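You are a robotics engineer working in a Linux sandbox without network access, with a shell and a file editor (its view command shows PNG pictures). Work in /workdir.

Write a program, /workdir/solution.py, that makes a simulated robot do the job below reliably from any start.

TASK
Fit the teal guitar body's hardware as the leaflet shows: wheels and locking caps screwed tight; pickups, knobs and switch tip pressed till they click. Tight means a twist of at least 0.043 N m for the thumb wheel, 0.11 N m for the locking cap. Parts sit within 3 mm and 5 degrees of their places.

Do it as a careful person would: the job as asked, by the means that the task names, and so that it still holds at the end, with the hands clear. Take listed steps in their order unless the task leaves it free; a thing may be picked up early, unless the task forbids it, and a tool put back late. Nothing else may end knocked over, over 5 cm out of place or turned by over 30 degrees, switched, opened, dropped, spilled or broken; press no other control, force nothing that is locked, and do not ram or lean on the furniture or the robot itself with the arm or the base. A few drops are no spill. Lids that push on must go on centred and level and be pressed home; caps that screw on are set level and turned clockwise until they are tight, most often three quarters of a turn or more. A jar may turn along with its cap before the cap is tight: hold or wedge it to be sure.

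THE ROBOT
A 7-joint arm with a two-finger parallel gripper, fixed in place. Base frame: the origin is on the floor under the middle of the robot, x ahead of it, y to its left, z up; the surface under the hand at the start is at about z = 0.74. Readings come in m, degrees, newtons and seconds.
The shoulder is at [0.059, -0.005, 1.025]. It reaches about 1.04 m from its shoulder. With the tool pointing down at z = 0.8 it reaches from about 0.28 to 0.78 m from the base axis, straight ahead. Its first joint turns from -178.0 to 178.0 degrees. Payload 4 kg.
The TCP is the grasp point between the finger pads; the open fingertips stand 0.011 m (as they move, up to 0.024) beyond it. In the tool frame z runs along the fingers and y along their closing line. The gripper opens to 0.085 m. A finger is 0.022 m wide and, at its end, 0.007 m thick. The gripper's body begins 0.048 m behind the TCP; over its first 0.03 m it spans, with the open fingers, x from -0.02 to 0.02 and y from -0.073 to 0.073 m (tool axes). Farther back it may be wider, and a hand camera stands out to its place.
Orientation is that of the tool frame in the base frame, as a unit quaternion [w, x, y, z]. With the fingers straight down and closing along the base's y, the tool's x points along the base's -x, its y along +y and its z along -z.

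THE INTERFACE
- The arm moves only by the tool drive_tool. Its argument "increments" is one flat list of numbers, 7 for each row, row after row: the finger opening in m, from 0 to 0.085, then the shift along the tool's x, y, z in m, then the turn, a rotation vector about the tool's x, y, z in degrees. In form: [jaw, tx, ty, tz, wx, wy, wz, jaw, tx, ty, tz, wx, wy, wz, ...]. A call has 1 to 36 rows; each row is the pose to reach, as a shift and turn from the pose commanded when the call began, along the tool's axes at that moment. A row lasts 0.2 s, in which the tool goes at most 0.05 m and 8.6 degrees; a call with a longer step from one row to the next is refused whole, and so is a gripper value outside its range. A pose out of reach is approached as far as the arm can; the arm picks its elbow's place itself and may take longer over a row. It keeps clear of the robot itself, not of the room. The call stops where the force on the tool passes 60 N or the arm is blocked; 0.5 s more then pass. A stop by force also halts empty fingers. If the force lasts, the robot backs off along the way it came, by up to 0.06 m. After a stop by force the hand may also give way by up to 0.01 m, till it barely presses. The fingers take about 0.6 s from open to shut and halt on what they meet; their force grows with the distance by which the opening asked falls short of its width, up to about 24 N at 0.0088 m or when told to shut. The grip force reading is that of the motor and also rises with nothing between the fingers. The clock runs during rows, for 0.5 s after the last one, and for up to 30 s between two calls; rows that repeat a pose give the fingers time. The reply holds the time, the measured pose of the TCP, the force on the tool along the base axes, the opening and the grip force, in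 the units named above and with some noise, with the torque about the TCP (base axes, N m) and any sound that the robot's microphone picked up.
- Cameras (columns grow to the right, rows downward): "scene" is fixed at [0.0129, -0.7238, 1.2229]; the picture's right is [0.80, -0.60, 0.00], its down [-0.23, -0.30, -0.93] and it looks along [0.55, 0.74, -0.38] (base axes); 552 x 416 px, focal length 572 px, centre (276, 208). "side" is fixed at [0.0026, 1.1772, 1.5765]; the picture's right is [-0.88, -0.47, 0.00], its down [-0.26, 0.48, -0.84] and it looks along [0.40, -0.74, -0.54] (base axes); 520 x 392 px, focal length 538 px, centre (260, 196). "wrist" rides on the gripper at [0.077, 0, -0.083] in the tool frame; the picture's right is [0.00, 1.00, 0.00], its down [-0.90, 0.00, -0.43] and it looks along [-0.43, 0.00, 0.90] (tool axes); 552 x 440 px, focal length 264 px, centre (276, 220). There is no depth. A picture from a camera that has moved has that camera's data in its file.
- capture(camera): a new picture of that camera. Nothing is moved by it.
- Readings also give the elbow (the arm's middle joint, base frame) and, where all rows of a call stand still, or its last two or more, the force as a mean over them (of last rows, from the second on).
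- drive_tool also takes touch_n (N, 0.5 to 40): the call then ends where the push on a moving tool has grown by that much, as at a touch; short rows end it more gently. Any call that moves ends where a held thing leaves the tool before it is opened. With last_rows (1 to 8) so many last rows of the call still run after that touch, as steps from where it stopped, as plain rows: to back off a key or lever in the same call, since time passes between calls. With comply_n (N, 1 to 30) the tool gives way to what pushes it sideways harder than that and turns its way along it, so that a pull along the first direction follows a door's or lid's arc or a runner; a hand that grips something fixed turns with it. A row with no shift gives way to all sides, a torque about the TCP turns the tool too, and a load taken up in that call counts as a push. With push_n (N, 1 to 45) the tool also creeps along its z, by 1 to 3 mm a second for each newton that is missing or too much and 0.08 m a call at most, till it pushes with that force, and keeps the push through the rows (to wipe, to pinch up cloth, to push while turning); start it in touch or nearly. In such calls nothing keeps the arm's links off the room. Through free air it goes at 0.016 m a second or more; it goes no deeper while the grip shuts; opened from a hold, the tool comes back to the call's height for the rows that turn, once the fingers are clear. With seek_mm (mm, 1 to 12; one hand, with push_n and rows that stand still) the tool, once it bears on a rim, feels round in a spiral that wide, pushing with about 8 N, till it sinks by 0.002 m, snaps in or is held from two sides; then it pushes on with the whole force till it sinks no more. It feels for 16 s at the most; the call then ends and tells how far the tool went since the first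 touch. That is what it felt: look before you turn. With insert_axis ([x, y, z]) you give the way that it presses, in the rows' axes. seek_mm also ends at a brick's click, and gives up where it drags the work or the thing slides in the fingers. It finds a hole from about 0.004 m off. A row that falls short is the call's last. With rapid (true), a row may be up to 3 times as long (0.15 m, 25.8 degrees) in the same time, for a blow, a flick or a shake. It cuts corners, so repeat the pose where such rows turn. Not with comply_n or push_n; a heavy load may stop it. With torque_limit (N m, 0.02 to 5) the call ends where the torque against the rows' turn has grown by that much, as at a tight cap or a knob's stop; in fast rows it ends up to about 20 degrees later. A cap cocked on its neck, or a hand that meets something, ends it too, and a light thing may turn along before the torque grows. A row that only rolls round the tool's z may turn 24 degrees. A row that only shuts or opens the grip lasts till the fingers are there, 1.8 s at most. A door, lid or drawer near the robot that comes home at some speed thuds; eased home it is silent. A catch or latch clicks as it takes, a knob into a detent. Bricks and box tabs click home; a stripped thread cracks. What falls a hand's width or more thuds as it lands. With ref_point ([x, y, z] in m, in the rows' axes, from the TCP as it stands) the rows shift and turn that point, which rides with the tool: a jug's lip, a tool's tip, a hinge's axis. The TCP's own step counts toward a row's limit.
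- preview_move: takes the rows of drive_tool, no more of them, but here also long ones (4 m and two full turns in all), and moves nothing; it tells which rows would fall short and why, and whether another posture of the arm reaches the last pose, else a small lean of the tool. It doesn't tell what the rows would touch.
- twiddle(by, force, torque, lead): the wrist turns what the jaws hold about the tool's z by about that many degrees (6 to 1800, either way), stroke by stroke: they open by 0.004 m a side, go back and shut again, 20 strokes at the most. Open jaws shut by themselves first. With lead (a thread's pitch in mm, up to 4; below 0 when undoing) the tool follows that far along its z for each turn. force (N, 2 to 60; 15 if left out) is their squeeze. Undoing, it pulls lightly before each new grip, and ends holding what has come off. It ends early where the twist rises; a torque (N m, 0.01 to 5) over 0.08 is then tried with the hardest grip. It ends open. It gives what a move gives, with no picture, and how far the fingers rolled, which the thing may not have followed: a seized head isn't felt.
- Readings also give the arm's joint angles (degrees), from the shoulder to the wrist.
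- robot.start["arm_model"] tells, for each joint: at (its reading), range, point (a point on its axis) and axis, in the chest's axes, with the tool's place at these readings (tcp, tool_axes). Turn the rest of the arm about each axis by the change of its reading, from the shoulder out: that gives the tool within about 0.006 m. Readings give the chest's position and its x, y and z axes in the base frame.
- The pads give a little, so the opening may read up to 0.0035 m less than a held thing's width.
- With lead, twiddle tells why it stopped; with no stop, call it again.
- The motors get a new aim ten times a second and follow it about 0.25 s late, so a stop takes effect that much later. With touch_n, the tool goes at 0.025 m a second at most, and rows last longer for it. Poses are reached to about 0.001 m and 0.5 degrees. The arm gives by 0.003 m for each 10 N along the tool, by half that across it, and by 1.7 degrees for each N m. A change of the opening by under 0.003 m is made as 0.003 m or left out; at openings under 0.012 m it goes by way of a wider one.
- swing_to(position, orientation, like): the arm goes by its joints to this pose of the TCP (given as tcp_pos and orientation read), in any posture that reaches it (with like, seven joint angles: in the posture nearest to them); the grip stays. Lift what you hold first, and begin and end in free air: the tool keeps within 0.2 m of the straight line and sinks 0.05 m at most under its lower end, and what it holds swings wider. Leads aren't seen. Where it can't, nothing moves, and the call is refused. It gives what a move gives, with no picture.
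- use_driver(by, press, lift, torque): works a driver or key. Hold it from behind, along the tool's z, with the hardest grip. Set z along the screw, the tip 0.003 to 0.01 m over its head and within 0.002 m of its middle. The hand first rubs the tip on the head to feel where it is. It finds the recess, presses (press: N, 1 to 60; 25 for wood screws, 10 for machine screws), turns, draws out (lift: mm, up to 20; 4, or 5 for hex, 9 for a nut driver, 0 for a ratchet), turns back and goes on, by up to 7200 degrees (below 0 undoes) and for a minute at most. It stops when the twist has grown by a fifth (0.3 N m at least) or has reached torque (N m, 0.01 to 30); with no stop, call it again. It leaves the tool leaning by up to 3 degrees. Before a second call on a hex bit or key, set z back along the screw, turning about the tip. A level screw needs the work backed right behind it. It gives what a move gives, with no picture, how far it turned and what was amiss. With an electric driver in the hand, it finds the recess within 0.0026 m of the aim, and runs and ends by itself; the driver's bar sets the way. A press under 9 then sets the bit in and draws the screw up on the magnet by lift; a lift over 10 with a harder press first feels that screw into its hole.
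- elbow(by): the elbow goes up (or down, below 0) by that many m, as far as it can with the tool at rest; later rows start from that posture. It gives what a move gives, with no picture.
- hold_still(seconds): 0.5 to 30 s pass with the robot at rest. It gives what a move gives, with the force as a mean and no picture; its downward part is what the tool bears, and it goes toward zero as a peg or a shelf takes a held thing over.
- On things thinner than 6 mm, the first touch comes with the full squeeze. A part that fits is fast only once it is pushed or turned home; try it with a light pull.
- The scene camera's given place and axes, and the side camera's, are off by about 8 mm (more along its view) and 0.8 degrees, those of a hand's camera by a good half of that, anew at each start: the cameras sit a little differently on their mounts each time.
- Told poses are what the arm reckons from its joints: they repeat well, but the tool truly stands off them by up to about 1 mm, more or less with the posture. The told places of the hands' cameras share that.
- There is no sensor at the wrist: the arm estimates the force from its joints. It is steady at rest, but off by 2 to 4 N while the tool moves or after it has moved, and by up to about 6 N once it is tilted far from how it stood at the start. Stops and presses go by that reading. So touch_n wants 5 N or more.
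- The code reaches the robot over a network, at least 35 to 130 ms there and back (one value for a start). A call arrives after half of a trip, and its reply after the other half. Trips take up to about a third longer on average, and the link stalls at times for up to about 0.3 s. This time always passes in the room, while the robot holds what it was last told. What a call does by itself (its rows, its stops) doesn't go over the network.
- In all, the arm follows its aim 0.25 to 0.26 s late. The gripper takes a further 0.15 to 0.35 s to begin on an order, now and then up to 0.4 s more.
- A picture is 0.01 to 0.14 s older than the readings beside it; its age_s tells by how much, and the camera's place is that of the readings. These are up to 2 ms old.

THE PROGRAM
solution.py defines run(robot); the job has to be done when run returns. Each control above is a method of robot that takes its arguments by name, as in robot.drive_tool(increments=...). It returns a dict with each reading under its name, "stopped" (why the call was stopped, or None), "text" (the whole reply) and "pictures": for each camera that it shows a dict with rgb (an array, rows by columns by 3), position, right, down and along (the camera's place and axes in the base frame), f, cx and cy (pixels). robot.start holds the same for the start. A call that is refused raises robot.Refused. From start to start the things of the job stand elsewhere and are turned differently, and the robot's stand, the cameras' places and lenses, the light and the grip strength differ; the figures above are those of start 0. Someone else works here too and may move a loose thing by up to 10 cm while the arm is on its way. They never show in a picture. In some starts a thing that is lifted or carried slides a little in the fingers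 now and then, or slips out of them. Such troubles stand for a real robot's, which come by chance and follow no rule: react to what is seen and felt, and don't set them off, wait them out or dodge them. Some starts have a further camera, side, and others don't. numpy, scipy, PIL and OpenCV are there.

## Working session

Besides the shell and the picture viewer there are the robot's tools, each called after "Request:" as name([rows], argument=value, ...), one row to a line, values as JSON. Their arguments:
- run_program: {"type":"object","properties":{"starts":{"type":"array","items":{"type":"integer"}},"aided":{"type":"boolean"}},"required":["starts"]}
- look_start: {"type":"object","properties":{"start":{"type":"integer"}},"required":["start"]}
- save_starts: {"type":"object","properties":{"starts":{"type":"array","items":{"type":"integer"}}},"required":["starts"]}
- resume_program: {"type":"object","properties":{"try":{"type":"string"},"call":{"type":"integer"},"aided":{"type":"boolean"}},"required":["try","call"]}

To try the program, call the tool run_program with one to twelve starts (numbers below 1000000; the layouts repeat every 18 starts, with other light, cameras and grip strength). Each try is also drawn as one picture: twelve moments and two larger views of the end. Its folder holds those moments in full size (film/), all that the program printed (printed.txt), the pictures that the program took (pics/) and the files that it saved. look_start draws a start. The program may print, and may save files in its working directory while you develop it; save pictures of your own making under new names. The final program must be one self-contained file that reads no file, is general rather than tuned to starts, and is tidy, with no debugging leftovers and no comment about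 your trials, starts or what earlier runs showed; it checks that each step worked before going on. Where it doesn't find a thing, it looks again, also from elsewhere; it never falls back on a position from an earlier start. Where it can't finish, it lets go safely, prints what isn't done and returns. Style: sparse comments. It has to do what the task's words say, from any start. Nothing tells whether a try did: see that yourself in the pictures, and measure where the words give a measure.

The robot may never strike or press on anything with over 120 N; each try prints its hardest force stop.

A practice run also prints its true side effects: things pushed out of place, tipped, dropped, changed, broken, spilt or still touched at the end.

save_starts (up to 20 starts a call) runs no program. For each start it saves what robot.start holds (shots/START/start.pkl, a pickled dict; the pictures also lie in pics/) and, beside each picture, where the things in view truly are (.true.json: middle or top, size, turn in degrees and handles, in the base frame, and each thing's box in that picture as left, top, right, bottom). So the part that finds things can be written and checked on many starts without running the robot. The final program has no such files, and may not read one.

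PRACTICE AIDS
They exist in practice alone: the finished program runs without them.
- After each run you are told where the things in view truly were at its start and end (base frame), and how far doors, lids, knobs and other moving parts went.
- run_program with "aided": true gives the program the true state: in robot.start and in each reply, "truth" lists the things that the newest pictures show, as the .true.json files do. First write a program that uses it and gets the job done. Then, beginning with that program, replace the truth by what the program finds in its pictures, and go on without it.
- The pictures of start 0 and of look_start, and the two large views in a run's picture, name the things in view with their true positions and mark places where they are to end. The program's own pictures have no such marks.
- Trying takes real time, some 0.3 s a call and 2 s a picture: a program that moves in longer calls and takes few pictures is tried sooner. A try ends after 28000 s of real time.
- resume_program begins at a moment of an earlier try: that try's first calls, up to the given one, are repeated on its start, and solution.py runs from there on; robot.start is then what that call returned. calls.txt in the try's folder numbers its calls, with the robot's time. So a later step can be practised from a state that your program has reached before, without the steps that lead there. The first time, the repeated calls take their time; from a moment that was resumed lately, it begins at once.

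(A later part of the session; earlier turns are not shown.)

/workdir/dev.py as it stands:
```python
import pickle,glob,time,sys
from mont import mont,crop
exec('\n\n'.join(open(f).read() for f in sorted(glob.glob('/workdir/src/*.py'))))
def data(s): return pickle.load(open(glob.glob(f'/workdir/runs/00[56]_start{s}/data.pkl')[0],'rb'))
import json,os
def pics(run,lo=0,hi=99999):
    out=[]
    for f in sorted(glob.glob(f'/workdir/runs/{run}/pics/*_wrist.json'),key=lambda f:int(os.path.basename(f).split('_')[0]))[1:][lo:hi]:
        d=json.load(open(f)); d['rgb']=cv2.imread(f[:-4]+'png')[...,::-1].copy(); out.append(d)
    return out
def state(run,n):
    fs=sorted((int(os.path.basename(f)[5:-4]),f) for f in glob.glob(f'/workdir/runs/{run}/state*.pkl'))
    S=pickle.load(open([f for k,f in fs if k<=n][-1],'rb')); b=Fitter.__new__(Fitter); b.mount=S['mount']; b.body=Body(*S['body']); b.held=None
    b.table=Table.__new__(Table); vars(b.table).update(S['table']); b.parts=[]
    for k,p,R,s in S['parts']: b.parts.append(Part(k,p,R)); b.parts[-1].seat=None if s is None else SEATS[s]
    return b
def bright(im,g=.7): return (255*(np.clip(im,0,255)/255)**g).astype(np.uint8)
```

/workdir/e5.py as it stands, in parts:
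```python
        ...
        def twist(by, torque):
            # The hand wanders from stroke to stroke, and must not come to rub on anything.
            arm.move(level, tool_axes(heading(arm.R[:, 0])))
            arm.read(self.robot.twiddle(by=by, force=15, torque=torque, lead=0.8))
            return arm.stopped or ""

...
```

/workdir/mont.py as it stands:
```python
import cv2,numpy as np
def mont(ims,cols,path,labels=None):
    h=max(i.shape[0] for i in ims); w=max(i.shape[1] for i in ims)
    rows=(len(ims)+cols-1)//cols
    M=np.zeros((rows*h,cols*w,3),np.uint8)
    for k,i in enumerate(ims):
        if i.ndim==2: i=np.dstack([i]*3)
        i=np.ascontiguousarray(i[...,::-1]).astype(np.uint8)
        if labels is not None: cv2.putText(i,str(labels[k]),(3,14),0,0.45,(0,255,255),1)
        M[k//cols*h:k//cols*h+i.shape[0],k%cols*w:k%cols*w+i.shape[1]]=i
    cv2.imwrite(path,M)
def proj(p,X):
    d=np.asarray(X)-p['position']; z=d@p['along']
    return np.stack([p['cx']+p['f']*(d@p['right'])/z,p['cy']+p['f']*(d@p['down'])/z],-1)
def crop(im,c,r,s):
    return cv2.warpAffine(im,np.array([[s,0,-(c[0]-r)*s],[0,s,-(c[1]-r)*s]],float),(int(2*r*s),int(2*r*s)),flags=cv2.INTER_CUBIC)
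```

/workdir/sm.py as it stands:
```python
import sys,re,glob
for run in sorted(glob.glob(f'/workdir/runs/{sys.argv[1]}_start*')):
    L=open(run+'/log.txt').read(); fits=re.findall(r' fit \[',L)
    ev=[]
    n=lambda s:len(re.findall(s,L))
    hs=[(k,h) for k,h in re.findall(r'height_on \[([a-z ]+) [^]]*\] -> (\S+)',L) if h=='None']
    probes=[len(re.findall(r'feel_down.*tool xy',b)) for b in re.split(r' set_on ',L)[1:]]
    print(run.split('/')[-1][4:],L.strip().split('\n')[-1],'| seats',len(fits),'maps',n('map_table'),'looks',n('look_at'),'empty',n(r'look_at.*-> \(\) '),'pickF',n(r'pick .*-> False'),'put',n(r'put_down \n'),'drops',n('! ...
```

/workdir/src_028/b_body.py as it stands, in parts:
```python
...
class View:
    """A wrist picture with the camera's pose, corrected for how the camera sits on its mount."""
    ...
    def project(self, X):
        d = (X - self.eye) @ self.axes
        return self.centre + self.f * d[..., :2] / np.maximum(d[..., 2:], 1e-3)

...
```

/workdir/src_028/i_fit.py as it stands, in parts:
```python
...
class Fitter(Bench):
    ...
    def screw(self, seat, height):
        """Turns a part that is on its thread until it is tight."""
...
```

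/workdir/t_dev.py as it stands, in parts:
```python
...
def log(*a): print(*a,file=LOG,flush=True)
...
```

Request:
run_program(starts=[4000,4001,4002,4003,4004,4005,4006,4007,4008,4009,4010,4011])

```text
start 4000: the program ran to its end; ended at 2687 s after 1500 calls; force stops 0; side effects: none; picture: runs/030_start4000/film.png
truly, at the start (base frame, m): guitar body middle [0.543, -0.02, 0.773], turned -90.0 degrees; saddle bridge middle [0.458, 0.252, 0.755], turned -177.0 degrees; stop tailpiece middle [0.473, -0.291, 0.755], turned -90.0 degrees; thumb wheel middle [0.712, 0.256, 0.744], turned -99.0 degrees; locking cap middle [0.583, -0.365, 0.756], turned -90.0 degrees; thumb wheel middle [0.567, 0.333, 0.753], turned -90.0 degrees; locking cap middle [0.728, -0.282, 0.747], turned -128.0 degrees; guitar pickup middle [0.75, -0.079, 0.755], turned -26.0 degrees; guitar pickup middle [0.377, 0.264, 0.76], turned -8.0 degrees; volume knob middle [0.452, -0.448, 0.747], turned 28.0 degrees; volume knob middle [0.365, -0.407, 0.747], turned -51.0 degrees; tone knob middle [0.427, 0.393, 0.747], turned 142.0 degrees; tone knob middle [0.512, 0.395, 0.747], turned -88.0 degrees; switch tip middle [0.533, -0.365, 0.757], turned -90.0 degrees; brown hardware board middle [0.543, -0.325, 0.744], turned -90.0 degrees
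truly, at the end (base frame, m): guitar body middle [0.543, -0.02, 0.773], turned -90.0 degrees; saddle bridge middle [0.545, 0.03, 0.799], turned 91.0 degrees; stop tailpiece middle [0.546, 0.078, 0.792], turned -90.0 degrees; thumb wheel middle [0.508, 0.03, 0.788], turned -117.0 degrees; locking cap middle [0.586, 0.078, 0.805], turned -66.0 degrees; thumb wheel middle [0.582, 0.03, 0.788], turned -121.0 degrees; locking cap middle [0.504, 0.078, 0.805], turned -90.0 degrees; guitar pickup middle [0.545, -0.11, 0.78], turned -90.0 degrees; guitar pickup middle [0.545, -0.018, 0.78], turned -90.0 degrees; volume knob middle [0.455, 0.02, 0.791], turned 85.0 degrees; volume knob middle [0.415, 0.052, 0.791], turned 8.0 degrees; tone knob middle [0.458, 0.082, 0.791], turned 91.0 degrees; tone knob middle [0.424, 0.116, 0.791], turned -137.0 degrees; switch tip middle [0.629, -0.172, 0.799], turned -68.0 degrees; brown hardware board middle [0.543, -0.325, 0.744], turned -90.0 degrees

start 4001: the program ran to its end; ended at 1753 s after 860 calls; force stops 0; side effects: none; picture: runs/030_start4001/film.png
truly, at the start (base frame, m): guitar body middle [0.462, 0.032, 0.773], turned -93.0 degrees; saddle bridge middle [0.508, 0.298, 0.755], turned -127.0 degrees; stop tailpiece middle [0.362, -0.252, 0.755], turned -172.0 degrees; thumb wheel middle [0.624, 0.28, 0.744], turned 26.0 degrees; locking cap middle [0.483, -0.315, 0.756], turned -90.0 degrees; thumb wheel middle [0.48, 0.373, 0.753], turned -90.0 degrees; locking cap middle [0.65, -0.232, 0.747], turned -122.0 degrees; guitar pickup middle [0.508, -0.241, 0.764], turned -90.0 degrees; guitar pickup middle [0.441, 0.497, 0.755], turned 178.0 degrees; volume knob middle [0.389, -0.403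, 0.747], turned -38.0 degrees; volume knob middle [0.627, -0.328, 0.747], turned 178.0 degrees; tone knob middle [0.406, 0.396, 0.756], turned -142.0 degrees; tone knob middle [0.326, 0.413, 0.752], turned 3.0 degrees; switch tip middle [0.491, -0.287, 0.755], turned -5.0 degrees; beige hardware board middle [0.443, 0.333, 0.744], turned -90.0 degrees
truly, at the end (base frame, m): guitar body middle [0.462, 0.033, 0.773], turned -93.0 degrees; saddle bridge middle [0.467, 0.083, 0.799], turned -93.0 degrees; stop tailpiece middle [0.47, 0.131, 0.792], turned -93.0 degrees; thumb wheel middle [0.43, 0.084, 0.788], turned -7.0 degrees; locking cap middle [0.51, 0.128, 0.805], turned -11.0 degrees; thumb wheel middle [0.504, 0.081, 0.788], turned -124.0 degrees; locking cap middle [0.429, 0.133, 0.805], turned -92.0 degrees; guitar pickup middle [0.459, -0.057, 0.78], turned -93.0 degrees; guitar pickup middle [0.464, 0.035, 0.78], turned 87.0 degrees; volume knob middle [0.377, 0.077, 0.791], turned 27.0 degrees; volume knob middle [0.338, 0.111, 0.791], turned -112.0 degrees; tone knob middle [0.383, 0.139, 0.791], turned -175.0 degrees; tone knob middle [0.351, 0.175, 0.791], turned -3.0 degrees; switch tip middle [0.54, -0.124, 0.799], turned -152.0 degrees; brown hardware board middle [0.443, -0.275, 0.744], turned -90.0 degrees; guitar leaflet middle [0.811, 0.009, 0.873], turned -89.0 degrees

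start 4002: the program ran to its end; ended at 2537 s after 1455 calls; force stops 0; side effects: none; picture: runs/030_start4002/film.png
truly, at the start (base frame, m): guitar body middle [0.472, -0.019, 0.773], turned -93.0 degrees; saddle bridge middle [0.568, 0.395, 0.746], turned -77.0 degrees; stop tailpiece middle [0.373, -0.291, 0.755], turned -90.0 degrees; thumb wheel middle [0.357, 0.28, 0.753], turned 54.0 degrees; locking cap middle [0.458, -0.333, 0.756], turned -178.0 degrees; thumb wheel middle [0.429, 0.278, 0.753], turned -101.0 degrees; locking cap middle [0.27, -0.282, 0.747], turned -18.0 degrees; guitar pickup middle [0.436, -0.443, 0.755], turned 101.0 degrees; guitar pickup middle [0.644, 0.299, 0.755], turned 32.0 degrees; volume knob middle [0.304, -0.443, 0.747], turned -49.0 degrees; volume knob middle [0.56, -0.328, 0.756], turned 106.0 degrees; tone knob middle [0.42, 0.363, 0.756], turned -30.0 degrees; tone knob middle [0.36, 0.372, 0.753], turned 88.0 degrees; switch tip middle [0.454, -0.277, 0.755], turned 83.0 degrees; beige hardware board middle [0.443, 0.295, 0.744], turned -90.0 degrees
truly, at the end (base frame, m): guitar body middle [0.472, -0.02, 0.773], turned -93.0 degrees; saddle bridge middle [0.477, 0.03, 0.799], turned -93.0 degrees; stop tailpiece middle [0.479, 0.078, 0.792], turned -93.0 degrees; thumb wheel middle [0.439, 0.032, 0.788], turned 27.0 degrees; locking cap middle [0.52, 0.076, 0.805], turned -145.0 degrees; thumb wheel middle [0.513, 0.029, 0.788], turned -122.0 degrees; locking cap middle [0.438, 0.08, 0.805], turned 25.0 degrees; guitar pickup middle [0.469, -0.109, 0.78], turned 87.0 degrees; guitar pickup middle [0.474, -0.018, 0.78], turned 87.0 degrees; volume knob middle [0.348, 0.059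, 0.791], turned 17.0 degrees; volume knob middle [0.386, 0.025, 0.791], turned 148.0 degrees; tone knob middle [0.392, 0.087, 0.791], turned -63.0 degrees; tone knob middle [0.36, 0.122, 0.791], turned 2.0 degrees; switch tip middle [0.55, -0.176, 0.799], turned -116.0 degrees; brown hardware board middle [0.443, -0.325, 0.744], turned -90.0 degrees; guitar leaflet middle [0.82, -0.117, 0.873], turned -103.0 degrees

start 4003: the program ran to its end; ended at 1693 s after 863 calls; force stops 0; side effects: none; picture: runs/030_start4003/film.png
truly, at the start (base frame, m): guitar body middle [0.511, 0.051, 0.773], turned -90.0 degrees; saddle bridge middle [0.685, 0.339, 0.746], turned 28.0 degrees; stop tailpiece middle [0.423, -0.241, 0.755], turned -90.0 degrees; thumb wheel middle [0.404, 0.333, 0.753], turned 64.0 degrees; locking cap middle [0.533, -0.315, 0.756], turned -90.0 degrees; thumb wheel middle [0.47, 0.365, 0.753], turned -119.0 degrees; locking cap middle [0.354, -0.4, 0.747], turned -132.0 degrees; guitar pickup middle [0.672, -0.322, 0.755], turned 177.0 degrees; guitar pickup middle [0.566, 0.483, 0.755], turned 128.0 degrees; volume knob middle [0.322, -0.244, 0.747], turned -93.0 degrees; volume knob middle [0.319, 0.064, 0.747], turned 43.0 degrees; tone knob middle [0.407, 0.445, 0.747], turned 62.0 degrees; tone knob middle [0.406, 0.391, 0.756], turned 11.0 degrees; switch tip middle [0.484, -0.285, 0.755], turned -5.0 degrees; beige hardware board middle [0.493, 0.345, 0.744], turned -90.0 degrees
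truly, at the end (base frame, m): guitar body middle [0.511, 0.05, 0.773], turned -89.0 degrees; saddle bridge middle [0.513, 0.1, 0.799], turned -90.0 degrees; stop tailpiece middle [0.513, 0.148, 0.792], turned -90.0 degrees; thumb wheel middle [0.55, 0.101, 0.788], turned 30.0 degrees; locking cap middle [0.471, 0.148, 0.805], turned -54.0 degrees; thumb wheel middle [0.476, 0.1, 0.788], turned -148.0 degrees; locking cap middle [0.553, 0.149, 0.805], turned -76.0 degrees; guitar pickup middle [0.514, -0.04, 0.78], turned -90.0 degrees; guitar pickup middle [0.513, 0.052, 0.78], turned 90.0 degrees; volume knob middle [0.423, 0.089, 0.791], turned -31.0 degrees; volume knob middle [0.382, 0.121, 0.791], turned 50.0 degrees; tone knob middle [0.391, 0.185, 0.791], turned 17.0 degrees; tone knob middle [0.425, 0.151, 0.791], turned -16.0 degrees; switch tip middle [0.599, -0.101, 0.799], turned -122.0 degrees; brown hardware board middle [0.493, -0.275, 0.744], turned -90.0 degrees

start 4004: the program ran to its end; ended at 1657 s after 809 calls; force stops 0; side effects: none; picture: runs/030_start4004/film.png
truly, at the start (base frame, m): guitar body middle [0.551, 0.029, 0.773], turned -92.0 degrees; saddle bridge middle [0.541, 0.494, 0.746], turned 25.0 degrees; stop tailpiece middle [0.446, -0.278, 0.755], turned 136.0 degrees; thumb wheel middle [0.383, 0.359, 0.744], turned -73.0 degrees; locking cap middle [0.535, -0.238, 0.756], turned 79.0 degrees; thumb wheel middle [0.568, 0.361, 0.753], turned -148.0 degrees; locking cap middle [0.36, -0.363, 0.747], turned 125.0 degrees; guitar pickup middle [0.75, -0.25, 0.755], turned 86.0 degrees; guitar pickup middle [0.735, 0.456, 0.755], turned 143.0 degrees; volume knob middle [0.637, -0.242,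 0.756], turned 17.0 degrees; volume knob middle [0.546, -0.408, 0.747], turned 41.0 degrees; tone knob middle [0.452, 0.464, 0.747], turned 145.0 degrees; tone knob middle [0.466, 0.411, 0.756], turned -179.0 degrees; switch tip middle [0.519, -0.302, 0.755], turned 34.0 degrees; beige hardware board middle [0.565, 0.344, 0.744], turned -92.0 degrees
truly, at the end (base frame, m): guitar body middle [0.551, 0.029, 0.773], turned -92.0 degrees; saddle bridge middle [0.555, 0.079, 0.799], turned -92.0 degrees; stop tailpiece middle [0.557, 0.127, 0.792], turned 88.0 degrees; thumb wheel middle [0.592, 0.078, 0.788], turned -113.0 degrees; locking cap middle [0.598, 0.125, 0.805], turned 104.0 degrees; thumb wheel middle [0.518, 0.081, 0.788], turned -172.0 degrees; locking cap middle [0.516, 0.129, 0.805], turned 177.0 degrees; guitar pickup middle [0.549, -0.061, 0.78], turned 88.0 degrees; guitar pickup middle [0.553, 0.031, 0.78], turned 88.0 degrees; volume knob middle [0.464, 0.073, 0.791], turned 57.0 degrees; volume knob middle [0.426, 0.106, 0.791], turned 98.0 degrees; tone knob middle [0.47, 0.135, 0.791], turned 109.0 degrees; tone knob middle [0.437, 0.17, 0.791], turned 166.0 degrees; switch tip middle [0.631, -0.126, 0.799], turned -122.0 degrees; brown hardware board middle [0.543, -0.275, 0.744], turned -90.0 degrees; green mini plug middle [0.644, -0.382, 0.754], turned -90.0 degrees

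start 4005: the program ran to its end; ended at 1792 s after 924 calls; force stops 0; side effects: none; picture: runs/030_start4005/film.png
truly, at the start (base frame, m): guitar body middle [0.585, -0.175, 0.773], turned -87.0 degrees; saddle bridge middle [0.581, 0.278, 0.746], turned 113.0 degrees; stop tailpiece middle [0.449, -0.474, 0.755], turned 34.0 degrees; thumb wheel middle [0.716, 0.179, 0.744], turned -117.0 degrees; locking cap middle [0.592, -0.493, 0.756], turned 13.0 degrees; thumb wheel middle [0.553, 0.171, 0.753], turned 76.0 degrees; locking cap middle [0.37, -0.483, 0.747], turned -91.0 degrees; guitar pickup middle [0.506, -0.605, 0.755], turned 73.0 degrees; guitar pickup middle [0.469, 0.081, 0.764], turned 84.0 degrees; volume knob middle [0.385, -0.583, 0.747], turned -45.0 degrees; volume knob middle [0.667, -0.527, 0.756], turned 108.0 degrees; tone knob middle [0.5, 0.254, 0.747], turned -14.0 degrees; tone knob middle [0.433, 0.185, 0.756], turned -90.0 degrees; switch tip middle [0.547, -0.489, 0.755], turned 134.0 degrees
truly, at the end (base frame, m): guitar body middle [0.584, -0.176, 0.773], turned -87.0 degrees; saddle bridge middle [0.585, -0.126, 0.799], turned 93.0 degrees; stop tailpiece middle [0.581, -0.078, 0.792], turned 93.0 degrees; thumb wheel middle [0.621, -0.124, 0.788], turned -136.0 degrees; locking cap middle [0.541, -0.08, 0.805], turned 33.0 degrees; thumb wheel middle [0.547, -0.127, 0.788], turned 44.0 degrees; locking cap middle [0.623, -0.076, 0.805], turned -63.0 degrees; guitar pickup middle [0.59, -0.265, 0.78], turned 93.0 degrees; guitar pickup middle [0.586, -0.174, 0.78], turned 92.0 degrees; volume knob middle [0.495, -0.14, 0.791], turned -1.0 degrees; volume knob middle [0.453, -0.11, 0.791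], turned 134.0 degrees; tone knob middle [0.495, -0.078, 0.791], turned -49.0 degrees; tone knob middle [0.459, -0.045, 0.791], turned -126.0 degrees; switch tip middle [0.677, -0.324, 0.799], turned -132.0 degrees; brown hardware board middle [0.543, -0.475, 0.744], turned -90.0 degrees

start 4006: the program ran to its end; ended at 1882 s after 989 calls; force stops 0; side effects: none; picture: runs/030_start4006/film.png
truly, at the start (base frame, m): guitar body middle [0.593, -0.07, 0.773], turned -90.0 degrees; saddle bridge middle [0.492, 0.244, 0.755], turned 81.0 degrees; stop tailpiece middle [0.512, -0.359, 0.755], turned -67.0 degrees; thumb wheel middle [0.78, 0.069, 0.744], turned -116.0 degrees; locking cap middle [0.589, -0.331, 0.756], turned 150.0 degrees; thumb wheel middle [0.618, 0.263, 0.753], turned -141.0 degrees; locking cap middle [0.726, -0.384, 0.756], turned 88.0 degrees; guitar pickup middle [0.658, -0.341, 0.764], turned -90.0 degrees; guitar pickup middle [0.611, 0.416, 0.755], turned -126.0 degrees; volume knob middle [0.585, -0.459, 0.752], turned 175.0 degrees; volume knob middle [0.52, -0.526, 0.747], turned 112.0 degrees; tone knob middle [0.492, 0.367, 0.747], turned -175.0 degrees; tone knob middle [0.539, 0.337, 0.747], turned 163.0 degrees; switch tip middle [0.589, -0.384, 0.755], turned -154.0 degrees; brown hardware board middle [0.593, -0.375, 0.744], turned -90.0 degrees
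truly, at the end (base frame, m): guitar body middle [0.593, -0.071, 0.773], turned -90.0 degrees; saddle bridge middle [0.595, -0.021, 0.799], turned 90.0 degrees; stop tailpiece middle [0.596, 0.028, 0.792], turned -90.0 degrees; thumb wheel middle [0.558, -0.021, 0.788], turned -120.0 degrees; locking cap middle [0.636, 0.027, 0.805], turned 177.0 degrees; thumb wheel middle [0.632, -0.021, 0.788], turned -165.0 degrees; locking cap middle [0.554, 0.027, 0.805], turned 112.0 degrees; guitar pickup middle [0.595, -0.161, 0.78], turned -90.0 degrees; guitar pickup middle [0.595, -0.069, 0.78], turned -90.0 degrees; volume knob middle [0.465, 0.001, 0.791], turned -111.0 degrees; volume knob middle [0.505, -0.031, 0.791], turned 157.0 degrees; tone knob middle [0.508, 0.031, 0.791], turned 155.0 degrees; tone knob middle [0.474, 0.065, 0.791], turned 112.0 degrees; switch tip middle [0.679, -0.223, 0.799], turned -153.0 degrees; brown hardware board middle [0.593, -0.375, 0.744], turned -90.0 degrees

start 4007: the program ran to its end; ended at 1678 s after 848 calls; force stops 0; side effects: none; picture: runs/030_start4007/film.png
truly, at the start (base frame, m): guitar body middle [0.516, -0.009, 0.773], turned -85.0 degrees; saddle bridge middle [0.413, 0.29, 0.755], turned -94.0 degrees; stop tailpiece middle [0.423, -0.291, 0.755], turned -90.0 degrees; thumb wheel middle [0.694, 0.247, 0.744], turned -104.0 degrees; locking cap middle [0.533, -0.365, 0.756], turned -90.0 degrees; thumb wheel middle [0.517, 0.265, 0.753], turned 124.0 degrees; locking cap middle [0.568, -0.359, 0.756], turned 77.0 degrees; guitar pickup middle [0.378, -0.436, 0.755], turned 50.0 degrees; guitar pickup middle [0.593, 0.451, 0.755], turned 170.0 degrees; volume knob middle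 [0.694, -0.327, 0.747], turned -2.0 degrees; volume knob middle [0.635, -0.38, 0.753], turned 54.0 degrees; tone knob middle [0.375, 0.395, 0.747], turned 0.0 degrees; tone knob middle [0.461, 0.406, 0.747], turned 27.0 degrees; switch tip middle [0.483, -0.365, 0.757], turned -90.0 degrees; brown hardware board middle [0.493, -0.325, 0.744], turned -90.0 degrees; green mini plug middle [0.594, -0.432, 0.754], turned -90.0 degrees
truly, at the end (base frame, m): guitar body middle [0.516, -0.01, 0.773], turned -85.0 degrees; saddle bridge middle [0.514, 0.04, 0.799], turned -85.0 degrees; stop tailpiece middle [0.509, 0.088, 0.792], turned -85.0 degrees; thumb wheel middle [0.55, 0.044, 0.788], turned -118.0 degrees; locking cap middle [0.468, 0.084, 0.805], turned -51.0 degrees; thumb wheel middle [0.476, 0.037, 0.788], turned 24.0 degrees; locking cap middle [0.55, 0.092, 0.805], turned 78.0 degrees; guitar pickup middle [0.526, -0.099, 0.78], turned 95.0 degrees; guitar pickup middle [0.518, -0.008, 0.78], turned 95.0 degrees; volume knob middle [0.424, 0.022, 0.791], turned 32.0 degrees; volume knob middle [0.382, 0.051, 0.791], turned 129.0 degrees; tone knob middle [0.385, 0.115, 0.791], turned -29.0 degrees; tone knob middle [0.422, 0.084, 0.791], turned -10.0 degrees; switch tip middle [0.615, -0.153, 0.799], turned -59.0 degrees; brown hardware board middle [0.493, -0.325, 0.744], turned -90.0 degrees; guitar leaflet middle [0.831, -0.024, 0.873], turned -89.0 degrees

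start 4008: the program ran to its end; ended at 1751 s after 868 calls; force stops 0; side effects: none; picture: runs/030_start4008/film.png
truly, at the start (base frame, m): guitar body middle [0.643, 0.03, 0.773], turned -90.0 degrees; saddle bridge middle [0.573, 0.274, 0.754], turned -72.0 degrees; stop tailpiece middle [0.573, -0.241, 0.755], turned -90.0 degrees; thumb wheel middle [0.572, 0.332, 0.753], turned 118.0 degrees; locking cap middle [0.683, -0.315, 0.756], turned -90.0 degrees; thumb wheel middle [0.654, 0.33, 0.753], turned 76.0 degrees; locking cap middle [0.651, -0.395, 0.747], turned 84.0 degrees; guitar pickup middle [0.719, -0.24, 0.764], turned 56.0 degrees; guitar pickup middle [0.718, 0.501, 0.755], turned 131.0 degrees; volume knob middle [0.513, -0.367, 0.747], turned -24.0 degrees; volume knob middle [0.595, -0.418, 0.747], turned 8.0 degrees; tone knob middle [0.616, 0.425, 0.752], turned -35.0 degrees; tone knob middle [0.564, 0.474, 0.747], turned -9.0 degrees; switch tip middle [0.648, -0.231, 0.755], turned -11.0 degrees
truly, at the end (base frame, m): guitar body middle [0.643, 0.03, 0.773], turned -90.0 degrees; saddle bridge middle [0.645, 0.08, 0.799], turned -90.0 degrees; stop tailpiece middle [0.645, 0.128, 0.792], turned -90.0 degrees; thumb wheel middle [0.682, 0.08, 0.788], turned 102.0 degrees; locking cap middle [0.686, 0.128, 0.805], turned -64.0 degrees; thumb wheel middle [0.608, 0.08, 0.788], turned 59.0 degrees; locking cap middle [0.604, 0.128, 0.805], turned 117.0 degrees; guitar pickup middle [0.645, -0.06, 0.78], turned 90.0 degrees; guitar pickup middle [0.645, 0.032, 0.78], turned 90.0 degrees; volume knob middle [0.555, 0.07, 0.791], turned 59.0 degrees; volume knob middle [0.515, 0.102, 0.791], turned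 55.0 degrees; tone knob middle [0.524, 0.166, 0.791], turned -91.0 degrees; tone knob middle [0.558, 0.132, 0.791], turned -33.0 degrees; switch tip middle [0.729, -0.122, 0.799], turned -151.0 degrees; brown hardware board middle [0.643, -0.275, 0.744], turned -90.0 degrees

start 4009: the program ran to its end; ended at 1809 s after 906 calls; force stops 0; side effects: none; picture: runs/030_start4009/film.png
truly, at the start (base frame, m): guitar body middle [0.593, 0.03, 0.773], turned -90.0 degrees; saddle bridge middle [0.448, 0.43, 0.747], turned 85.0 degrees; stop tailpiece middle [0.523, -0.189, 0.749], turned -92.0 degrees; thumb wheel middle [0.596, 0.496, 0.744], turned 15.0 degrees; locking cap middle [0.642, -0.29, 0.756], turned -106.0 degrees; thumb wheel middle [0.629, 0.394, 0.753], turned 28.0 degrees; locking cap middle [0.468, -0.323, 0.756], turned 149.0 degrees; guitar pickup middle [0.795, -0.245, 0.755], turned 104.0 degrees; guitar pickup middle [0.528, 0.31, 0.764], turned 180.0 degrees; volume knob middle [0.585, -0.438, 0.747], turned -174.0 degrees; volume knob middle [0.49, -0.384, 0.747], turned 130.0 degrees; tone knob middle [0.56, 0.398, 0.756], turned -74.0 degrees; tone knob middle [0.495, 0.459, 0.747], turned 83.0 degrees; switch tip middle [0.625, -0.251, 0.755], turned -50.0 degrees; brown hardware board middle [0.593, -0.275, 0.744], turned -90.0 degrees
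truly, at the end (base frame, m): guitar body middle [0.593, 0.03, 0.773], turned -90.0 degrees; saddle bridge middle [0.595, 0.08, 0.799], turned -90.0 degrees; stop tailpiece middle [0.596, 0.128, 0.792], turned -90.0 degrees; thumb wheel middle [0.558, 0.08, 0.788], turned -20.0 degrees; locking cap middle [0.636, 0.128, 0.805], turned -83.0 degrees; thumb wheel middle [0.632, 0.08, 0.788], turned 6.0 degrees; locking cap middle [0.554, 0.128, 0.805], turned -170.0 degrees; guitar pickup middle [0.595, -0.06, 0.78], turned 90.0 degrees; guitar pickup middle [0.595, 0.032, 0.78], turned 90.0 degrees; volume knob middle [0.465, 0.102, 0.791], turned -114.0 degrees; volume knob middle [0.505, 0.07, 0.791], turned 177.0 degrees; tone knob middle [0.474, 0.166, 0.791], turned -89.0 degrees; tone knob middle [0.508, 0.132, 0.791], turned 50.0 degrees; switch tip middle [0.679, -0.122, 0.799], turned -145.0 degrees; brown hardware board middle [0.593, -0.275, 0.744], turned -90.0 degrees

start 4010: the program ran to its end; ended at 1783 s after 913 calls; force stops 0; side effects: none; picture: runs/030_start4010/film.png
truly, at the start (base frame, m): guitar body middle [0.563, -0.016, 0.773], turned -93.0 degrees; saddle bridge middle [0.751, 0.274, 0.746], turned 82.0 degrees; stop tailpiece middle [0.473, -0.291, 0.755], turned -90.0 degrees; thumb wheel middle [0.715, 0.412, 0.744], turned 27.0 degrees; locking cap middle [0.587, -0.328, 0.756], turned -120.0 degrees; thumb wheel middle [0.521, 0.308, 0.753], turned 104.0 degrees; locking cap middle [0.375, -0.363, 0.747], turned -149.0 degrees; guitar pickup middle [0.519, -0.413, 0.762], turned 148.0 degrees; guitar pickup middle [0.597, 0.29, 0.764], turned 97.0 degrees; volume knob middle [0.419, -0.362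, 0.756], turned 8.0 degrees; volume knob middle [0.432, -0.441, 0.747], turned -11.0 degrees; tone knob middle [0.505, 0.383, 0.753], turned -98.0 degrees; tone knob middle [0.446, 0.353, 0.756], turned 151.0 degrees; switch tip middle [0.544, -0.316, 0.755], turned -151.0 degrees; beige hardware board middle [0.54, 0.306, 0.744], turned -90.0 degrees
truly, at the end (base frame, m): guitar body middle [0.563, -0.016, 0.773], turned -93.0 degrees; saddle bridge middle [0.568, 0.034, 0.799], turned -94.0 degrees; stop tailpiece middle [0.572, 0.082, 0.792], turned -93.0 degrees; thumb wheel middle [0.531, 0.036, 0.788], turned 28.0 degrees; locking cap middle [0.53, 0.084, 0.805], turned -101.0 degrees; thumb wheel middle [0.605, 0.032, 0.788], turned 91.0 degrees; locking cap middle [0.612, 0.079, 0.805], turned -129.0 degrees; guitar pickup middle [0.56, -0.106, 0.78], turned -93.0 degrees; guitar pickup middle [0.565, -0.014, 0.78], turned 87.0 degrees; volume knob middle [0.44, 0.063, 0.791], turned 58.0 degrees; volume knob middle [0.478, 0.029, 0.791], turned 35.0 degrees; tone knob middle [0.452, 0.127, 0.791], turned -143.0 degrees; tone knob middle [0.484, 0.091, 0.791], turned 115.0 degrees; switch tip middle [0.64, -0.173, 0.799], turned -154.0 degrees; brown hardware board middle [0.543, -0.325, 0.744], turned -90.0 degrees

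start 4011: the program ran to its end; ended at 1743 s after 898 calls; force stops 0; side effects: none; picture: runs/030_start4011/film.png
truly, at the start (base frame, m): guitar body middle [0.475, -0.029, 0.773], turned -89.0 degrees; saddle bridge middle [0.274, 0.274, 0.746], turned 33.0 degrees; stop tailpiece middle [0.373, -0.291, 0.755], turned -90.0 degrees; thumb wheel middle [0.386, 0.458, 0.744], turned -117.0 degrees; locking cap middle [0.483, -0.365, 0.756], turned -90.0 degrees; thumb wheel middle [0.404, 0.295, 0.753], turned -4.0 degrees; locking cap middle [0.397, -0.46, 0.747], turned 83.0 degrees; guitar pickup middle [0.613, -0.333, 0.755], turned 7.0 degrees; guitar pickup middle [0.627, 0.238, 0.755], turned 81.0 degrees; volume knob middle [0.308, -0.404, 0.752], turned -30.0 degrees; volume knob middle [0.278, -0.299, 0.747], turned 21.0 degrees; tone knob middle [0.333, 0.414, 0.747], turned -6.0 degrees; tone knob middle [0.356, 0.364, 0.756], turned 159.0 degrees; switch tip middle [0.404, -0.372, 0.755], turned 163.0 degrees; brown hardware board middle [0.443, -0.325, 0.744], turned -90.0 degrees; green mini plug middle [0.544, -0.432, 0.754], turned -90.0 degrees
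truly, at the end (base frame, m): guitar body middle [0.475, -0.03, 0.773], turned -89.0 degrees; saddle bridge middle [0.476, 0.02, 0.799], turned -89.0 degrees; stop tailpiece middle [0.475, 0.068, 0.792], turned -89.0 degrees; thumb wheel middle [0.439, 0.02, 0.788], turned -159.0 degrees; locking cap middle [0.516, 0.069, 0.805], turned -50.0 degrees; thumb wheel middle [0.513, 0.021, 0.788], turned -32.0 degrees; locking cap middle [0.434, 0.067, 0.805], turned 126.0 degrees; guitar pickup middle [0.479, -0.12, 0.78], turned 91.0 degrees; guitar pickup middle [0.477, -0.028, 0.78], turned 91.0 degrees; volume knob middle [0.345, 0.04, 0.791], turned 5.0 degrees; volume knob middle [0.386, 0.008, 0.791], turned 54.0 degrees; tone knob middle [0.353, 0.104, 0.791], turned -49.0 degrees; tone knob middle [0.388, 0.07, 0.791], turned 129.0 degrees; switch tip middle [0.564, -0.18, 0.799], turned 120.0 degrees; brown hardware board middle [0.443, -0.325, 0.744], turned -90.0 degrees; guitar leaflet middle [0.82, 0.021, 0.873], turned -90.0 degrees
```

```bash
cd /workdir; python3 sm.py 030; cat > tw.sh <<'E'
for d in runs/$1_start*; do echo -n "${d#*start}: "; grep -h "twiddle\|screw" $d/log.txt | sed -e 's/.*screw.*/|/' -e "s/.*twiddle  \[[-0-9.]*, [-0-9.]*, \([0-9.]*\)\].*rolled: \([0-9]*\).0'/\2/" -e "s/, 'stopped: the twist.*/R/" -e 's/\]$//' | tr '\n' ' '; echo; done
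E
bash tw.sh 030; grep -h "body False" runs/030*/log.txt
```

```text
start4000 END 1500 435 2686.7 2426 | seats 13 maps 4 looks 57 empty 41 pickF 0 put 2 drops 0 recover 0 ontop 0 hNone [] probes 4 | 
start4001 END 860 221 1752.8 1798 | seats 13 maps 2 looks 18 empty 2 pickF 1 put 2 drops 0 recover 0 ontop 0 hNone [] probes 4 | 
start4002 END 1455 402 2537.2 2377 | seats 13 maps 5 looks 46 empty 29 pickF 0 put 3 drops 1 recover 1 ontop 0 hNone [] probes 7 | 
start4003 END 863 212 1693.3 1741 | seats 13 maps 2 looks 17 empty 1 pickF 1 put 3 drops 0 recover 0 ontop 0 hNone [] probes 4 | 
start4004 END 809 190 1657.0 1809 | seats 13 maps 1 looks 17 empty 1 pickF 0 put 3 drops 0 recover 0 ontop 0 hNone [] probes 5 | 
start4005 END 924 232 1791.7 1849 | seats 13 maps 2 looks 21 empty 2 pickF 1 put 5 drops 0 recover 0 ontop 0 hNone [] probes 3 | 
start4006 END 989 251 1882.0 1899 | seats 13 maps 2 looks 25 empty 6 pickF 0 put 5 drops 1 recover 1 ontop 0 hNone [] probes 4 | 
start4007 END 848 202 1678.2 1764 | seats 13 maps 1 looks 16 empty 0 pickF 0 put 2 drops 1 recover 1 ontop 0 hNone [('thumb wheel', 'None')] probes 6 | 
start4008 END 868 210 1751.2 1914 | seats 13 maps 1 looks 18 empty 1 pickF 0 put 5 drops 0 recover 0 ontop 0 hNone [] probes 4 | 
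start4009 END 905 228 1808.8 1899 | seats 13 maps 2 looks 19 empty 1 pickF 1 put 5 drops 0 recover 0 ontop 0 hNone [] probes 2 | 
start4010 END 913 231 1783.2 1856 | seats 13 maps 2 looks 20 empty 1 pickF 1 put 5 drops 0 recover 0 ontop 0 hNone [] probes 4 | 
start4011 END 898 228 1742.7 1867 | seats 13 maps 2 looks 21 empty 6 pickF 0 put 2 drops 0 recover 0 ontop 0 hNone [] probes 4 | 
4000: | 360 360 325R 2R 2R | 360 360 322R 2R 2R | 360 360 360 11R 25 2R | 360 360 360 2R 25 12R 
4001: | 360 360 323R 1R 1R | 360 360 324R 1R 2R | 360 360 360 2R 25 2R | 360 360 360 12R 25 41R 
4002: | 360 360 323R 2R 2R | 360 360 324R 2R 2R | 360 360 360 11R 1R 0R | 360 360 360 2R 11R 29R 
4003: | 360 360 325R 1R 1R | 360 360 323R 2R 2R | 360 360 360 2R 14R 1R | 360 360 360 2R 1R 0R 
4004: | 360 360 325R 2R 2R | 360 360 322R 11R 1R | 360 360 360 251R 25 2R | 360 360 360 30R 25 2R 
4005: | 360 360 324R 2R 2R | 360 360 325R 2R 2R | 360 360 360 2R 25 2R | 360 360 360 11R 25 2R 
4006: | 360 360 324R 2R 1R | 360 360 325R 2R 2R | 360 360 360 11R 1R 1R | 360 360 360 2R 25 2R 
4007: | 360 360 325R 2R 2R | 360 360 324R 2R 2R | 360 360 360 2R 25 17R | 360 360 360 1R 25 17R 
4008: | 360 360 322R 2R 1R | 360 360 323R 2R 2R | 360 360 360 12R 25 2R | 360 360 360 17R 25 2R 
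4009: | 360 360 323R 2R 1R | 360 360 325R 2R 2R | 360 360 360 30R 25 2R | 360 360 360 12R 25 2R 
4010: | 360 360 325R 2R 0R | 360 360 323R 2R 0R | 360 360 360 2R 25 2R | 360 360 360 2R 25 17R 
4011: | 360 360 323R 7R 2R | 360 360 324R 1R 2R | 360 360 360 2R 25 8R | 360 360 360 2R 25 1R 
```

```bash
cd /workdir && grep -v "feel_down\|twiddle\|look_in_hand\|rise" runs/030_start4000/log.txt | cut -c1-190 | head -90
```

```text
c0 p0 search _
  c0 p0 map_table  -> None (None, '[0.5441, -0.019, 0.782]', [5.6, -2.6, -5.0, 1.2, 6.1, -5.1])
  c78 p25 look_at [0.711, 0.256, 0.751] 0.0000 -> (<thumb wheel [0.7105, 0.2555, 0.7448] T0 s0.68>) 
  c90 p29 look_at [0.4485, -0.446, 0.751] 0.0000 -> (<volume knob [0.4511, -0.4479, 0.7479] T0 s0.66>) 
  c102 p33 look_at [0.57, 0.3325, 0.751] 0.0000 -> (<thumb wheel [0.5667, 0.3325, 0.7539] T0 s0.72>) 
  c114 p37 look_at [0.3645, -0.4115, 0.751] 0.0000 -> (<volume knob [0.3638, -0.4068, 0.7476] T0 s0.66>) 
  c126 p41 look_at [0.5115, 0.385, 0.751] 0.0000 -> (<tone knob [0.5113, 0.3938, 0.7475] T0 s0.60>) 
  c150 p49 look_at [0.585, -0.365, 0.751] 0.0000 -> (<locking cap [0.5817, -0.3651, 0.7566] T0 s0.68>) 
  c162 p53 look_at [0.4215, 0.385, 0.751] 0.0000 -> (<tone knob [0.4265, 0.3923, 0.7477] T0 s0.66>) 
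  c174 p57 look_at [0.7185, -0.1055, 0.751] 0.0000 -> (<cream pickup [0.7489, -0.079, 0.7562] T0 s0.63>) 
  c186 p61 look_at [0.4575, 0.2875, 0.751] 0.0000 -> (<saddle bridge [0.4577, 0.2516, 0.7564] T0 s0.66>) 
  c198 p65 look_at [0.4575, -0.2885, 0.751] 0.0000 -> (<stop tailpiece [0.4721, -0.2914, 0.7557] T0 s0.62>) 
  c222 p73 look_at [0.5325, -0.3665, 0.751] 0.0000 -> () 
  c246 p81 look_at [0.5325, -0.1385, 0.787] 0.0000 -> () 
  c258 p85 look_at [0.39, 0.3115, 0.751] 0.0000 -> (<black pickup [0.3775, 0.2627, 0.7614] T15 s0.56>) 
  c282 p93 look_at [0.7245, -0.275, 0.751] 0.0000 -> () 
  c306 p101 look_at [0.6585, 0.358, 0.751] 0.0000 -> () 
  c318 p105 look_at [0.402, 0.358, 0.751] 0.0000 -> () 
  c330 p109 look_at [0.6585, 0.2275, 0.751] 0.0000 -> () 
  c342 p113 map_table  -> None (None, '[0.5441, -0.019, 0.782]', [5.6, -2.6, -5.0, 1.2, 6.1, -5.1])
  c399 p131 look_at [0.507, -0.1685, 0.787] 0.0000 -> () 
  c411 p135 look_at [0.6075, 0.22, 0.751] 0.0000 -> () 
  c423 p139 look_at [0.4725, -0.2525, 0.751] 0.0000 -> () 
  c435 p143 look_at [0.4485, -0.2525, 0.751] 0.0000 -> () 
  c447 p147 look_at [0.66, -0.029, 0.751] 0.0000 -> () 
  c459 p151 look_at [0.672, 0.148, 0.751] 0.0000 -> () 
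  c471 p155 look_at [0.618, -0.395, 0.751] 0.0000 -> () 
  c483 p159 look_at [0.645, -0.0695, 0.787] 0.0000 -> () 
  c495 p163 map_table  -> None (None, '[0.5441, -0.019, 0.782]', [5.6, -2.6, -5.0, 1.2, 6.1, -5.1])
  c552 p181 look_at [0.5745, 0.19, 0.751] 0.0000 -> () 
  c564 p185 look_at [0.609, 0.1825, 0.751] 0.0000 -> () 
  c576 p189 look_at [0.4335, 0.1615, 0.751] 0.0000 -> () 
  c588 p193 look_at [0.594, -0.584, 0.751] 0.0000 -> () 
  c600 p197 look_at [0.612, -0.251, 0.751] 0.0000 -> () 
  c612 p201 look_at [0.6585, 0.1615, 0.751] 0.0000 -> () 
  c624 p205 look_at [0.7245, -0.416, 0.751] 0.0000 -> () 
  c636 p209 look_at [0.6555, 0.022, 0.787] 0.0000 -> () 
  c648 p213 look_at [0.5145, 0.2215, 0.751] 0.0000 -> () 
  c660 p217 look_at [0.432, -0.041, 0.751] 0.0000 -> () 
  c672 p221 look_at [0.4125, -0.257, 0.751] 0.0000 -> () 
  c684 p225 look_at [0.699, 0.049, 0.751] 0.0000 -> () 
  c696 p229 look_at [0.414, -0.389, 0.751] 0.0000 -> () 
  c708 p233 look_at [0.582, -0.392, 0.751] 0.0000 -> () 
  c720 p237 map_table  -> None (None, '[0.5441, -0.019, 0.782]', [5.6, -2.6, -5.0, 1.2, 6.1, -5.1])
  c777 p255 look_at [0.7095, 0.2545, 0.751] 0.0500 -> () 
  c789 p259 look_at [0.4485, -0.449, 0.751] 0.0500 -> () 
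  c801 p263 look_at [0.7275, -0.2735, 0.751] 0.0500 -> (<locking cap [0.7268, -0.2814, 0.7474] T0 s0.56>) 
  c825 p271 look_at [0.513, 0.3955, 0.751] 0.0500 -> () 
  c837 p275 look_at [0.5685, 0.3355, 0.751] 0.0500 -> () 
  c849 p279 look_at [0.582, -0.3665, 0.751] 0.0500 -> () 
  c861 p283 look_at [0.3645, -0.4025, 0.751] 0.0500 -> () 
  c873 p287 look_at [0.4605, 0.2125, 0.751] 0.0500 -> () 
  c885 p291 look_at [0.4215, 0.385, 0.751] 0.0500 -> () 
  c897 p295 look_at [0.4545, 0.2905, 0.751] 0.0500 -> () 
  c909 p299 look_at [0.7185, -0.107, 0.751] 0.0500 -> () 
  c921 p303 look_at [0.7545, -0.035, 0.751] 0.0500 -> (<saddle bridge [0.8168, -0.0506, 0.7439] T142 s0.60>) 
  c942 p310 look_at [0.51, -0.2015, 0.787] 0.0500 -> () 
  c954 p314 look_at [0.4935, -0.2885, 0.751] 0.0500 -> () 
  c966 p318 look_at [0.4635, -0.2885, 0.751] 0.0500 -> () 
  c978 p322 look_at [0.534, -0.365, 0.751] 0.0500 -> (<switch tip [0.5317, -0.365, 0.7582] T0 s0.56>) 
c1002 p330 fit [thumb wheel -48,37]
  c1002 p330 fetch thumb wheel
    c1002 p330 pick <thumb wheel [0.5667, 0.3325, 0.7539] T0 s0.72> G(straight=True tilt0 yaw40 jaw0.035 off[0.0, 0.0, 21.5]) -> True w0.0204 j[20.0, 59.0, -27.0, 68.0, 27.0, 59.0, -10.0]
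  c1008 p331 set_on [thumb wheel -48,37]
  c1019 p333 screw [thumb wheel -48,37]
  c1034 p333 height_on [thumb wheel -48,37] -> 0.0021 (0.9009 [-0.5, -0.2, -0.2] 0.8968)
c1046 p337 fit [thumb wheel -48,-37]
  c1046 p337 fetch thumb wheel
    c1046 p337 pick <thumb wheel [0.7105, 0.2555, 0.7448] T0 s0.68> G(straight=True tilt0 yaw25 jaw0.035 off[0.0, 0.0, 21.5]) -> True w0.02 j[21.0, 71.0, -2.0, 36.0, 2.0, 74.0, 2.0]
  c1052 p338 set_on [thumb wheel -48,-37]
  c1060 p340 screw [thumb wheel -48,-37]
  c1075 p340 height_on [thumb wheel -48,-37] -> 0.0025 (0.9260 [0.1, -0.1, 0.2] 0.8996)
c1087 p344 fit [saddle bridge -48,0]
  c1087 p344 fetch saddle bridge
    c1087 p344 pick <saddle bridge [0.4577, 0.2516, 0.7564] T0 s0.66> G(straight=True tilt0 yaw93 jaw0.028 off[0.0, 0.0, 19.9]) -> True w0.014 j[23.0, 43.0, -14.0, 101.0, 15.0, 38.0, 48.0]
  c1093 p345 set_on [saddle bridge -48,0]
  c1102 p347 height_on [saddle bridge -48,0] -> 0.0109 (0.7386 [0.4, 0.3, 0.4] 0.7153)
c1114 p351 fit [stop tailpiece -96,0]
  c1114 p351 fetch stop tailpiece
    c1116 p351 pick <stop tailpiece [0.4721, -0.2914, 0.7557] T0 s0.62> G(straight=True tilt0 yaw0 jaw0.032 off[0.0, 0.0, 20.7]) -> True w0.018 j[-34.0, 45.0, 2.0, 94.0, -2.0, 41.0, 38.0]
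  c1122 p352 set_on [stop tailpiece -96,0]
  c1131 p354 height_on [stop tailpiece -96,0] -> 0.0045 (0.6319 [0.4, -0.2, 0.3] 1.8274)
c1143 p358 fit [locking cap -96,41]
  c1143 p358 fetch locking cap
    c1145 p358 pick <locking cap [0.5817, -0.3651, 0.7566] T0 s0.68> G(straight=True tilt0 yaw-32 jaw0.032 off[0.0, 0.0, 20.1]) -> True w0.0176 j[-31.0, 59.0, 10.0, 60.0, -9.0, 61.0, 9.0]
  c1151 p359 set_on [locking cap -96,41]
  c1159 p361 screw [locking cap -96,41]
  c1176 p361 height_on [locking cap -96,41] -> 0.0159 (0.7689 [-0.5, -0.0, -0.3] 0.7678)
c1188 p365 fit [locking cap -96,-41]
  c1188 p365 fetch locking cap
```

```bash
cd /workdir && grep -n "left the tool" -B8 -A50 runs/030_start4002/log.txt | grep -v "feel_down\|twiddle\|look_in_hand\|rise" | cut -c1-170 | head -70
```

```text
15-  c234 p77 look_at [0.411, -0.29, 0.751] 0.0000 -> (<stop tailpiece [0.373, -0.293, 0.7547] T0 s0.62>) 
16-  c258 p85 look_at [0.402, -0.47, 0.751] 0.0000 -> (<cream pickup [0.4357, -0.4448, 0.7557] T0 s0.67>) 
17-c270 p89 fit [thumb wheel -48,37]
18-  c270 p89 fetch thumb wheel
20-    c270 p89 pick <thumb wheel [0.3579, 0.2793, 0.7529] T0 s0.77> G(straight=True tilt0 yaw47 jaw0.035 off[0.0, 0.0, 21.5]) -> True w0.0209 j[33.0, 39.0, -15.0, 113.0,
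21-  c276 p90 set_on [thumb wheel -48,37]
23:      ! drive_tool  [0.4886, 0.0898, 0.8394] 0.0 [0.9, 0.3, -2.0] ['stopped in row 18: the held thing left the tool; the commanded pose is now ']
24:    set_on RAISED Trouble stopped in row 18: the held thing left the tool 
25-  c279 p91 recover 
26-  c281 p91 fetch thumb wheel
27-    c281 p91 look_at [0.4888, 0.09, 0.7889] -> (<thumb wheel [0.4786, 0.1109, 0.7866] T0 s0.71>) 
29-    c293 p95 pick <thumb wheel [0.43, 0.277, 0.753] T0 s0.76> G(straight=True tilt0 yaw30 jaw0.035 off[0.0, 0.0, 21.5]) -> True w0.02 j[31.0, 42.0, -9.0, 102.0, 11.0, 
30-  c299 p96 set_on [thumb wheel -48,37]
37-  c316 p98 screw [thumb wheel -48,37]
44-  c331 p98 height_on [thumb wheel -48,37] -> 0.0024 (0.8397 [-0.2, -0.1, 0.1] 0.6613)
45-c343 p102 fit [thumb wheel -48,-37]
46-  c343 p102 fetch thumb wheel
48-    c343 p102 pick <thumb wheel [0.4786, 0.1109, 0.7866] T0 s0.71> G(straight=True tilt0 yaw14 jaw0.035 off[0.0, 0.0, 21.5]) -> True w0.02 j[16.0, 35.0, 2.0, 108.0, -2
49-  c349 p103 set_on [thumb wheel -48,-37]
53-  c357 p105 screw [thumb wheel -48,-37]
60-  c372 p105 height_on [thumb wheel -48,-37] -> 0.0026 (0.8467 [-0.1, -0.1, 0.3] 1.5200)
61-c384 p109 fit [saddle bridge -48,0]
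62-  c384 p109 fetch saddle bridge
65-    c386 p109 pick <saddle bridge [0.5691, 0.3936, 0.7462] T0 s0.67> G(straight=True tilt0 yaw13 jaw0.022 off[0.0, 0.0, 19.9]) -> True w0.0141 j[35.0, 62.0, -6.0, 58.0
66-  c392 p110 set_on [saddle bridge -48,0]
70-  c401 p112 height_on [saddle bridge -48,0] -> 0.0110 (0.8453 [0.5, -0.4, 0.5] 0.0811)
71-c413 p116 fit [stop tailpiece -96,0]
72-  c413 p116 fetch stop tailpiece
```

```bash
cd /workdir && export OMP_NUM_THREADS=1 OPENBLAS_NUM_THREADS=1 && cat > t54.py <<'E'
from dev import *
ims=[]
for run,call,k,t in (('030_start4000',300,73,[0.5317,-0.365,0.7582]),('030_start4000',300,93,[0.7268,-0.2814,0.7474]),('030_start4000',300,303,[0.79,-0.05,0.7474])):
    b=state(run,call); vs=[View(p,b.mount) for p in pics(run,k,k+4)]
    row=[]
    for v in vs:
        q=v.project(np.array(t)).astype(int); im=np.pad(bright(v.image,.9),((60,60),(60,60),(0,0)))
        row.append(cv2.resize(im[q[1]:q[1]+120,q[0]:q[0]+120],None,fx=3,fy=3,interpolation=cv2.INTER_CUBIC))
    ims.append(np.hstack(row))
cv2.imwrite('v/b.png',np.vstack(ims)[...,::-1])
E
python3 t54.py; grep -n "search" -A34 runs/030_start4002/log.txt | grep -v "feel_down\|twiddle\|look_in_hand\|rise" | tail -n +20 | cut -c1-150 | grep -v "pick <\|set_on\|screw\|height_on" | head -60
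```

```text
23-      ! drive_tool  [0.4886, 0.0898, 0.8394] 0.0 [0.9, 0.3, -2.0] ['stopped in row 18: the held thing left the tool; the commanded pose is now ']
25-  c279 p91 recover 
26-  c281 p91 fetch thumb wheel
27-    c281 p91 look_at [0.4888, 0.09, 0.7889] -> (<thumb wheel [0.4786, 0.1109, 0.7866] T0 s0.71>) 
--
215:    c828 p200 search _ [0.5009, -0.2956, 0.76]
217-      c828 p200 map_table  -> None (None, '[0.4753, -0.0176, 0.781]', [-4.8, -3.1, -4.4, -9.3, -2.2, 0.8])
218-      c885 p218 look_at [0.501, -0.2975, 0.751] 0.0000 -> () 
219-      c909 p226 look_at [0.372, -0.041, 0.787] 0.0000 -> () 
220-      c921 p230 look_at [0.36, -0.176, 0.787] 0.0000 -> () 
221-      c933 p234 look_at [0.507, -0.254, 0.751] 0.0000 -> () 
222-      c945 p238 look_at [0.4815, -0.2045, 0.787] 0.0000 -> () 
223-      c957 p242 look_at [0.573, -0.2615, 0.751] 0.0000 -> () 
225-      c969 p246 map_table  -> None (None, '[0.4753, -0.0176, 0.781]', [-4.8, -3.1, -4.4, -9.3, -2.2, 0.8])
226-      c1026 p264 look_at [0.525, -0.254, 0.751] 0.0000 -> () 
227-      c1038 p268 look_at [0.477, -0.2555, 0.751] 0.0000 -> () 
228-      c1050 p272 look_at [0.3675, -0.1925, 0.751] 0.0000 -> () 
229-      c1062 p276 look_at [0.3375, 0.0265, 0.787] 0.0000 -> () 
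230-      c1074 p280 look_at [0.351, -0.005, 0.787] 0.0000 -> () 
231-      c1086 p284 look_at [0.525, -0.3995, 0.751] 0.0000 -> () 
232-      c1098 p288 look_at [0.717, -0.422, 0.751] 0.0000 -> () 
233-      c1107 p291 look_at [0.4425, -0.401, 0.751] 0.0000 -> () 
235-      c1119 p295 map_table  -> None (None, '[0.4753, -0.0176, 0.781]', [-4.8, -3.1, -4.4, -9.3, -2.2, 0.8])
236-      c1176 p313 look_at [0.33, 0.079, 0.787] 0.0000 -> () 
237-      c1188 p317 look_at [0.372, -0.185, 0.787] 0.0000 -> () 
238-      c1200 p321 look_at [0.429, -0.164, 0.787] 0.0000 -> () 
239-      c1212 p325 look_at [0.5745, -0.2135, 0.787] 0.0000 -> () 
240-      c1224 p329 look_at [0.4935, -0.2525, 0.751] 0.0000 -> () 
241-      c1236 p333 look_at [0.3885, -0.2525, 0.751] 0.0000 -> () 
242-      c1248 p337 look_at [0.555, -0.1865, 0.787] 0.0000 -> () 
243-      c1260 p341 look_at [0.5715, -0.3065, 0.751] 0.0000 -> () 
244-      c1272 p345 look_at [0.438, -0.254, 0.751] 0.0000 -> () 
245-      c1284 p349 look_at [0.552, -0.23, 0.751] 0.0000 -> () 
246-      c1296 p353 look_at [0.4995, -0.398, 0.751] 0.0000 -> () 
247-      c1308 p357 look_at [0.459, -0.2885, 0.751] 0.0000 -> () 
248-      c1320 p361 look_at [0.576, -0.422, 0.751] 0.0000 -> () 
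249-      c1332 p365 look_at [0.57, -0.3905, 0.751] 0.0000 -> () 
```

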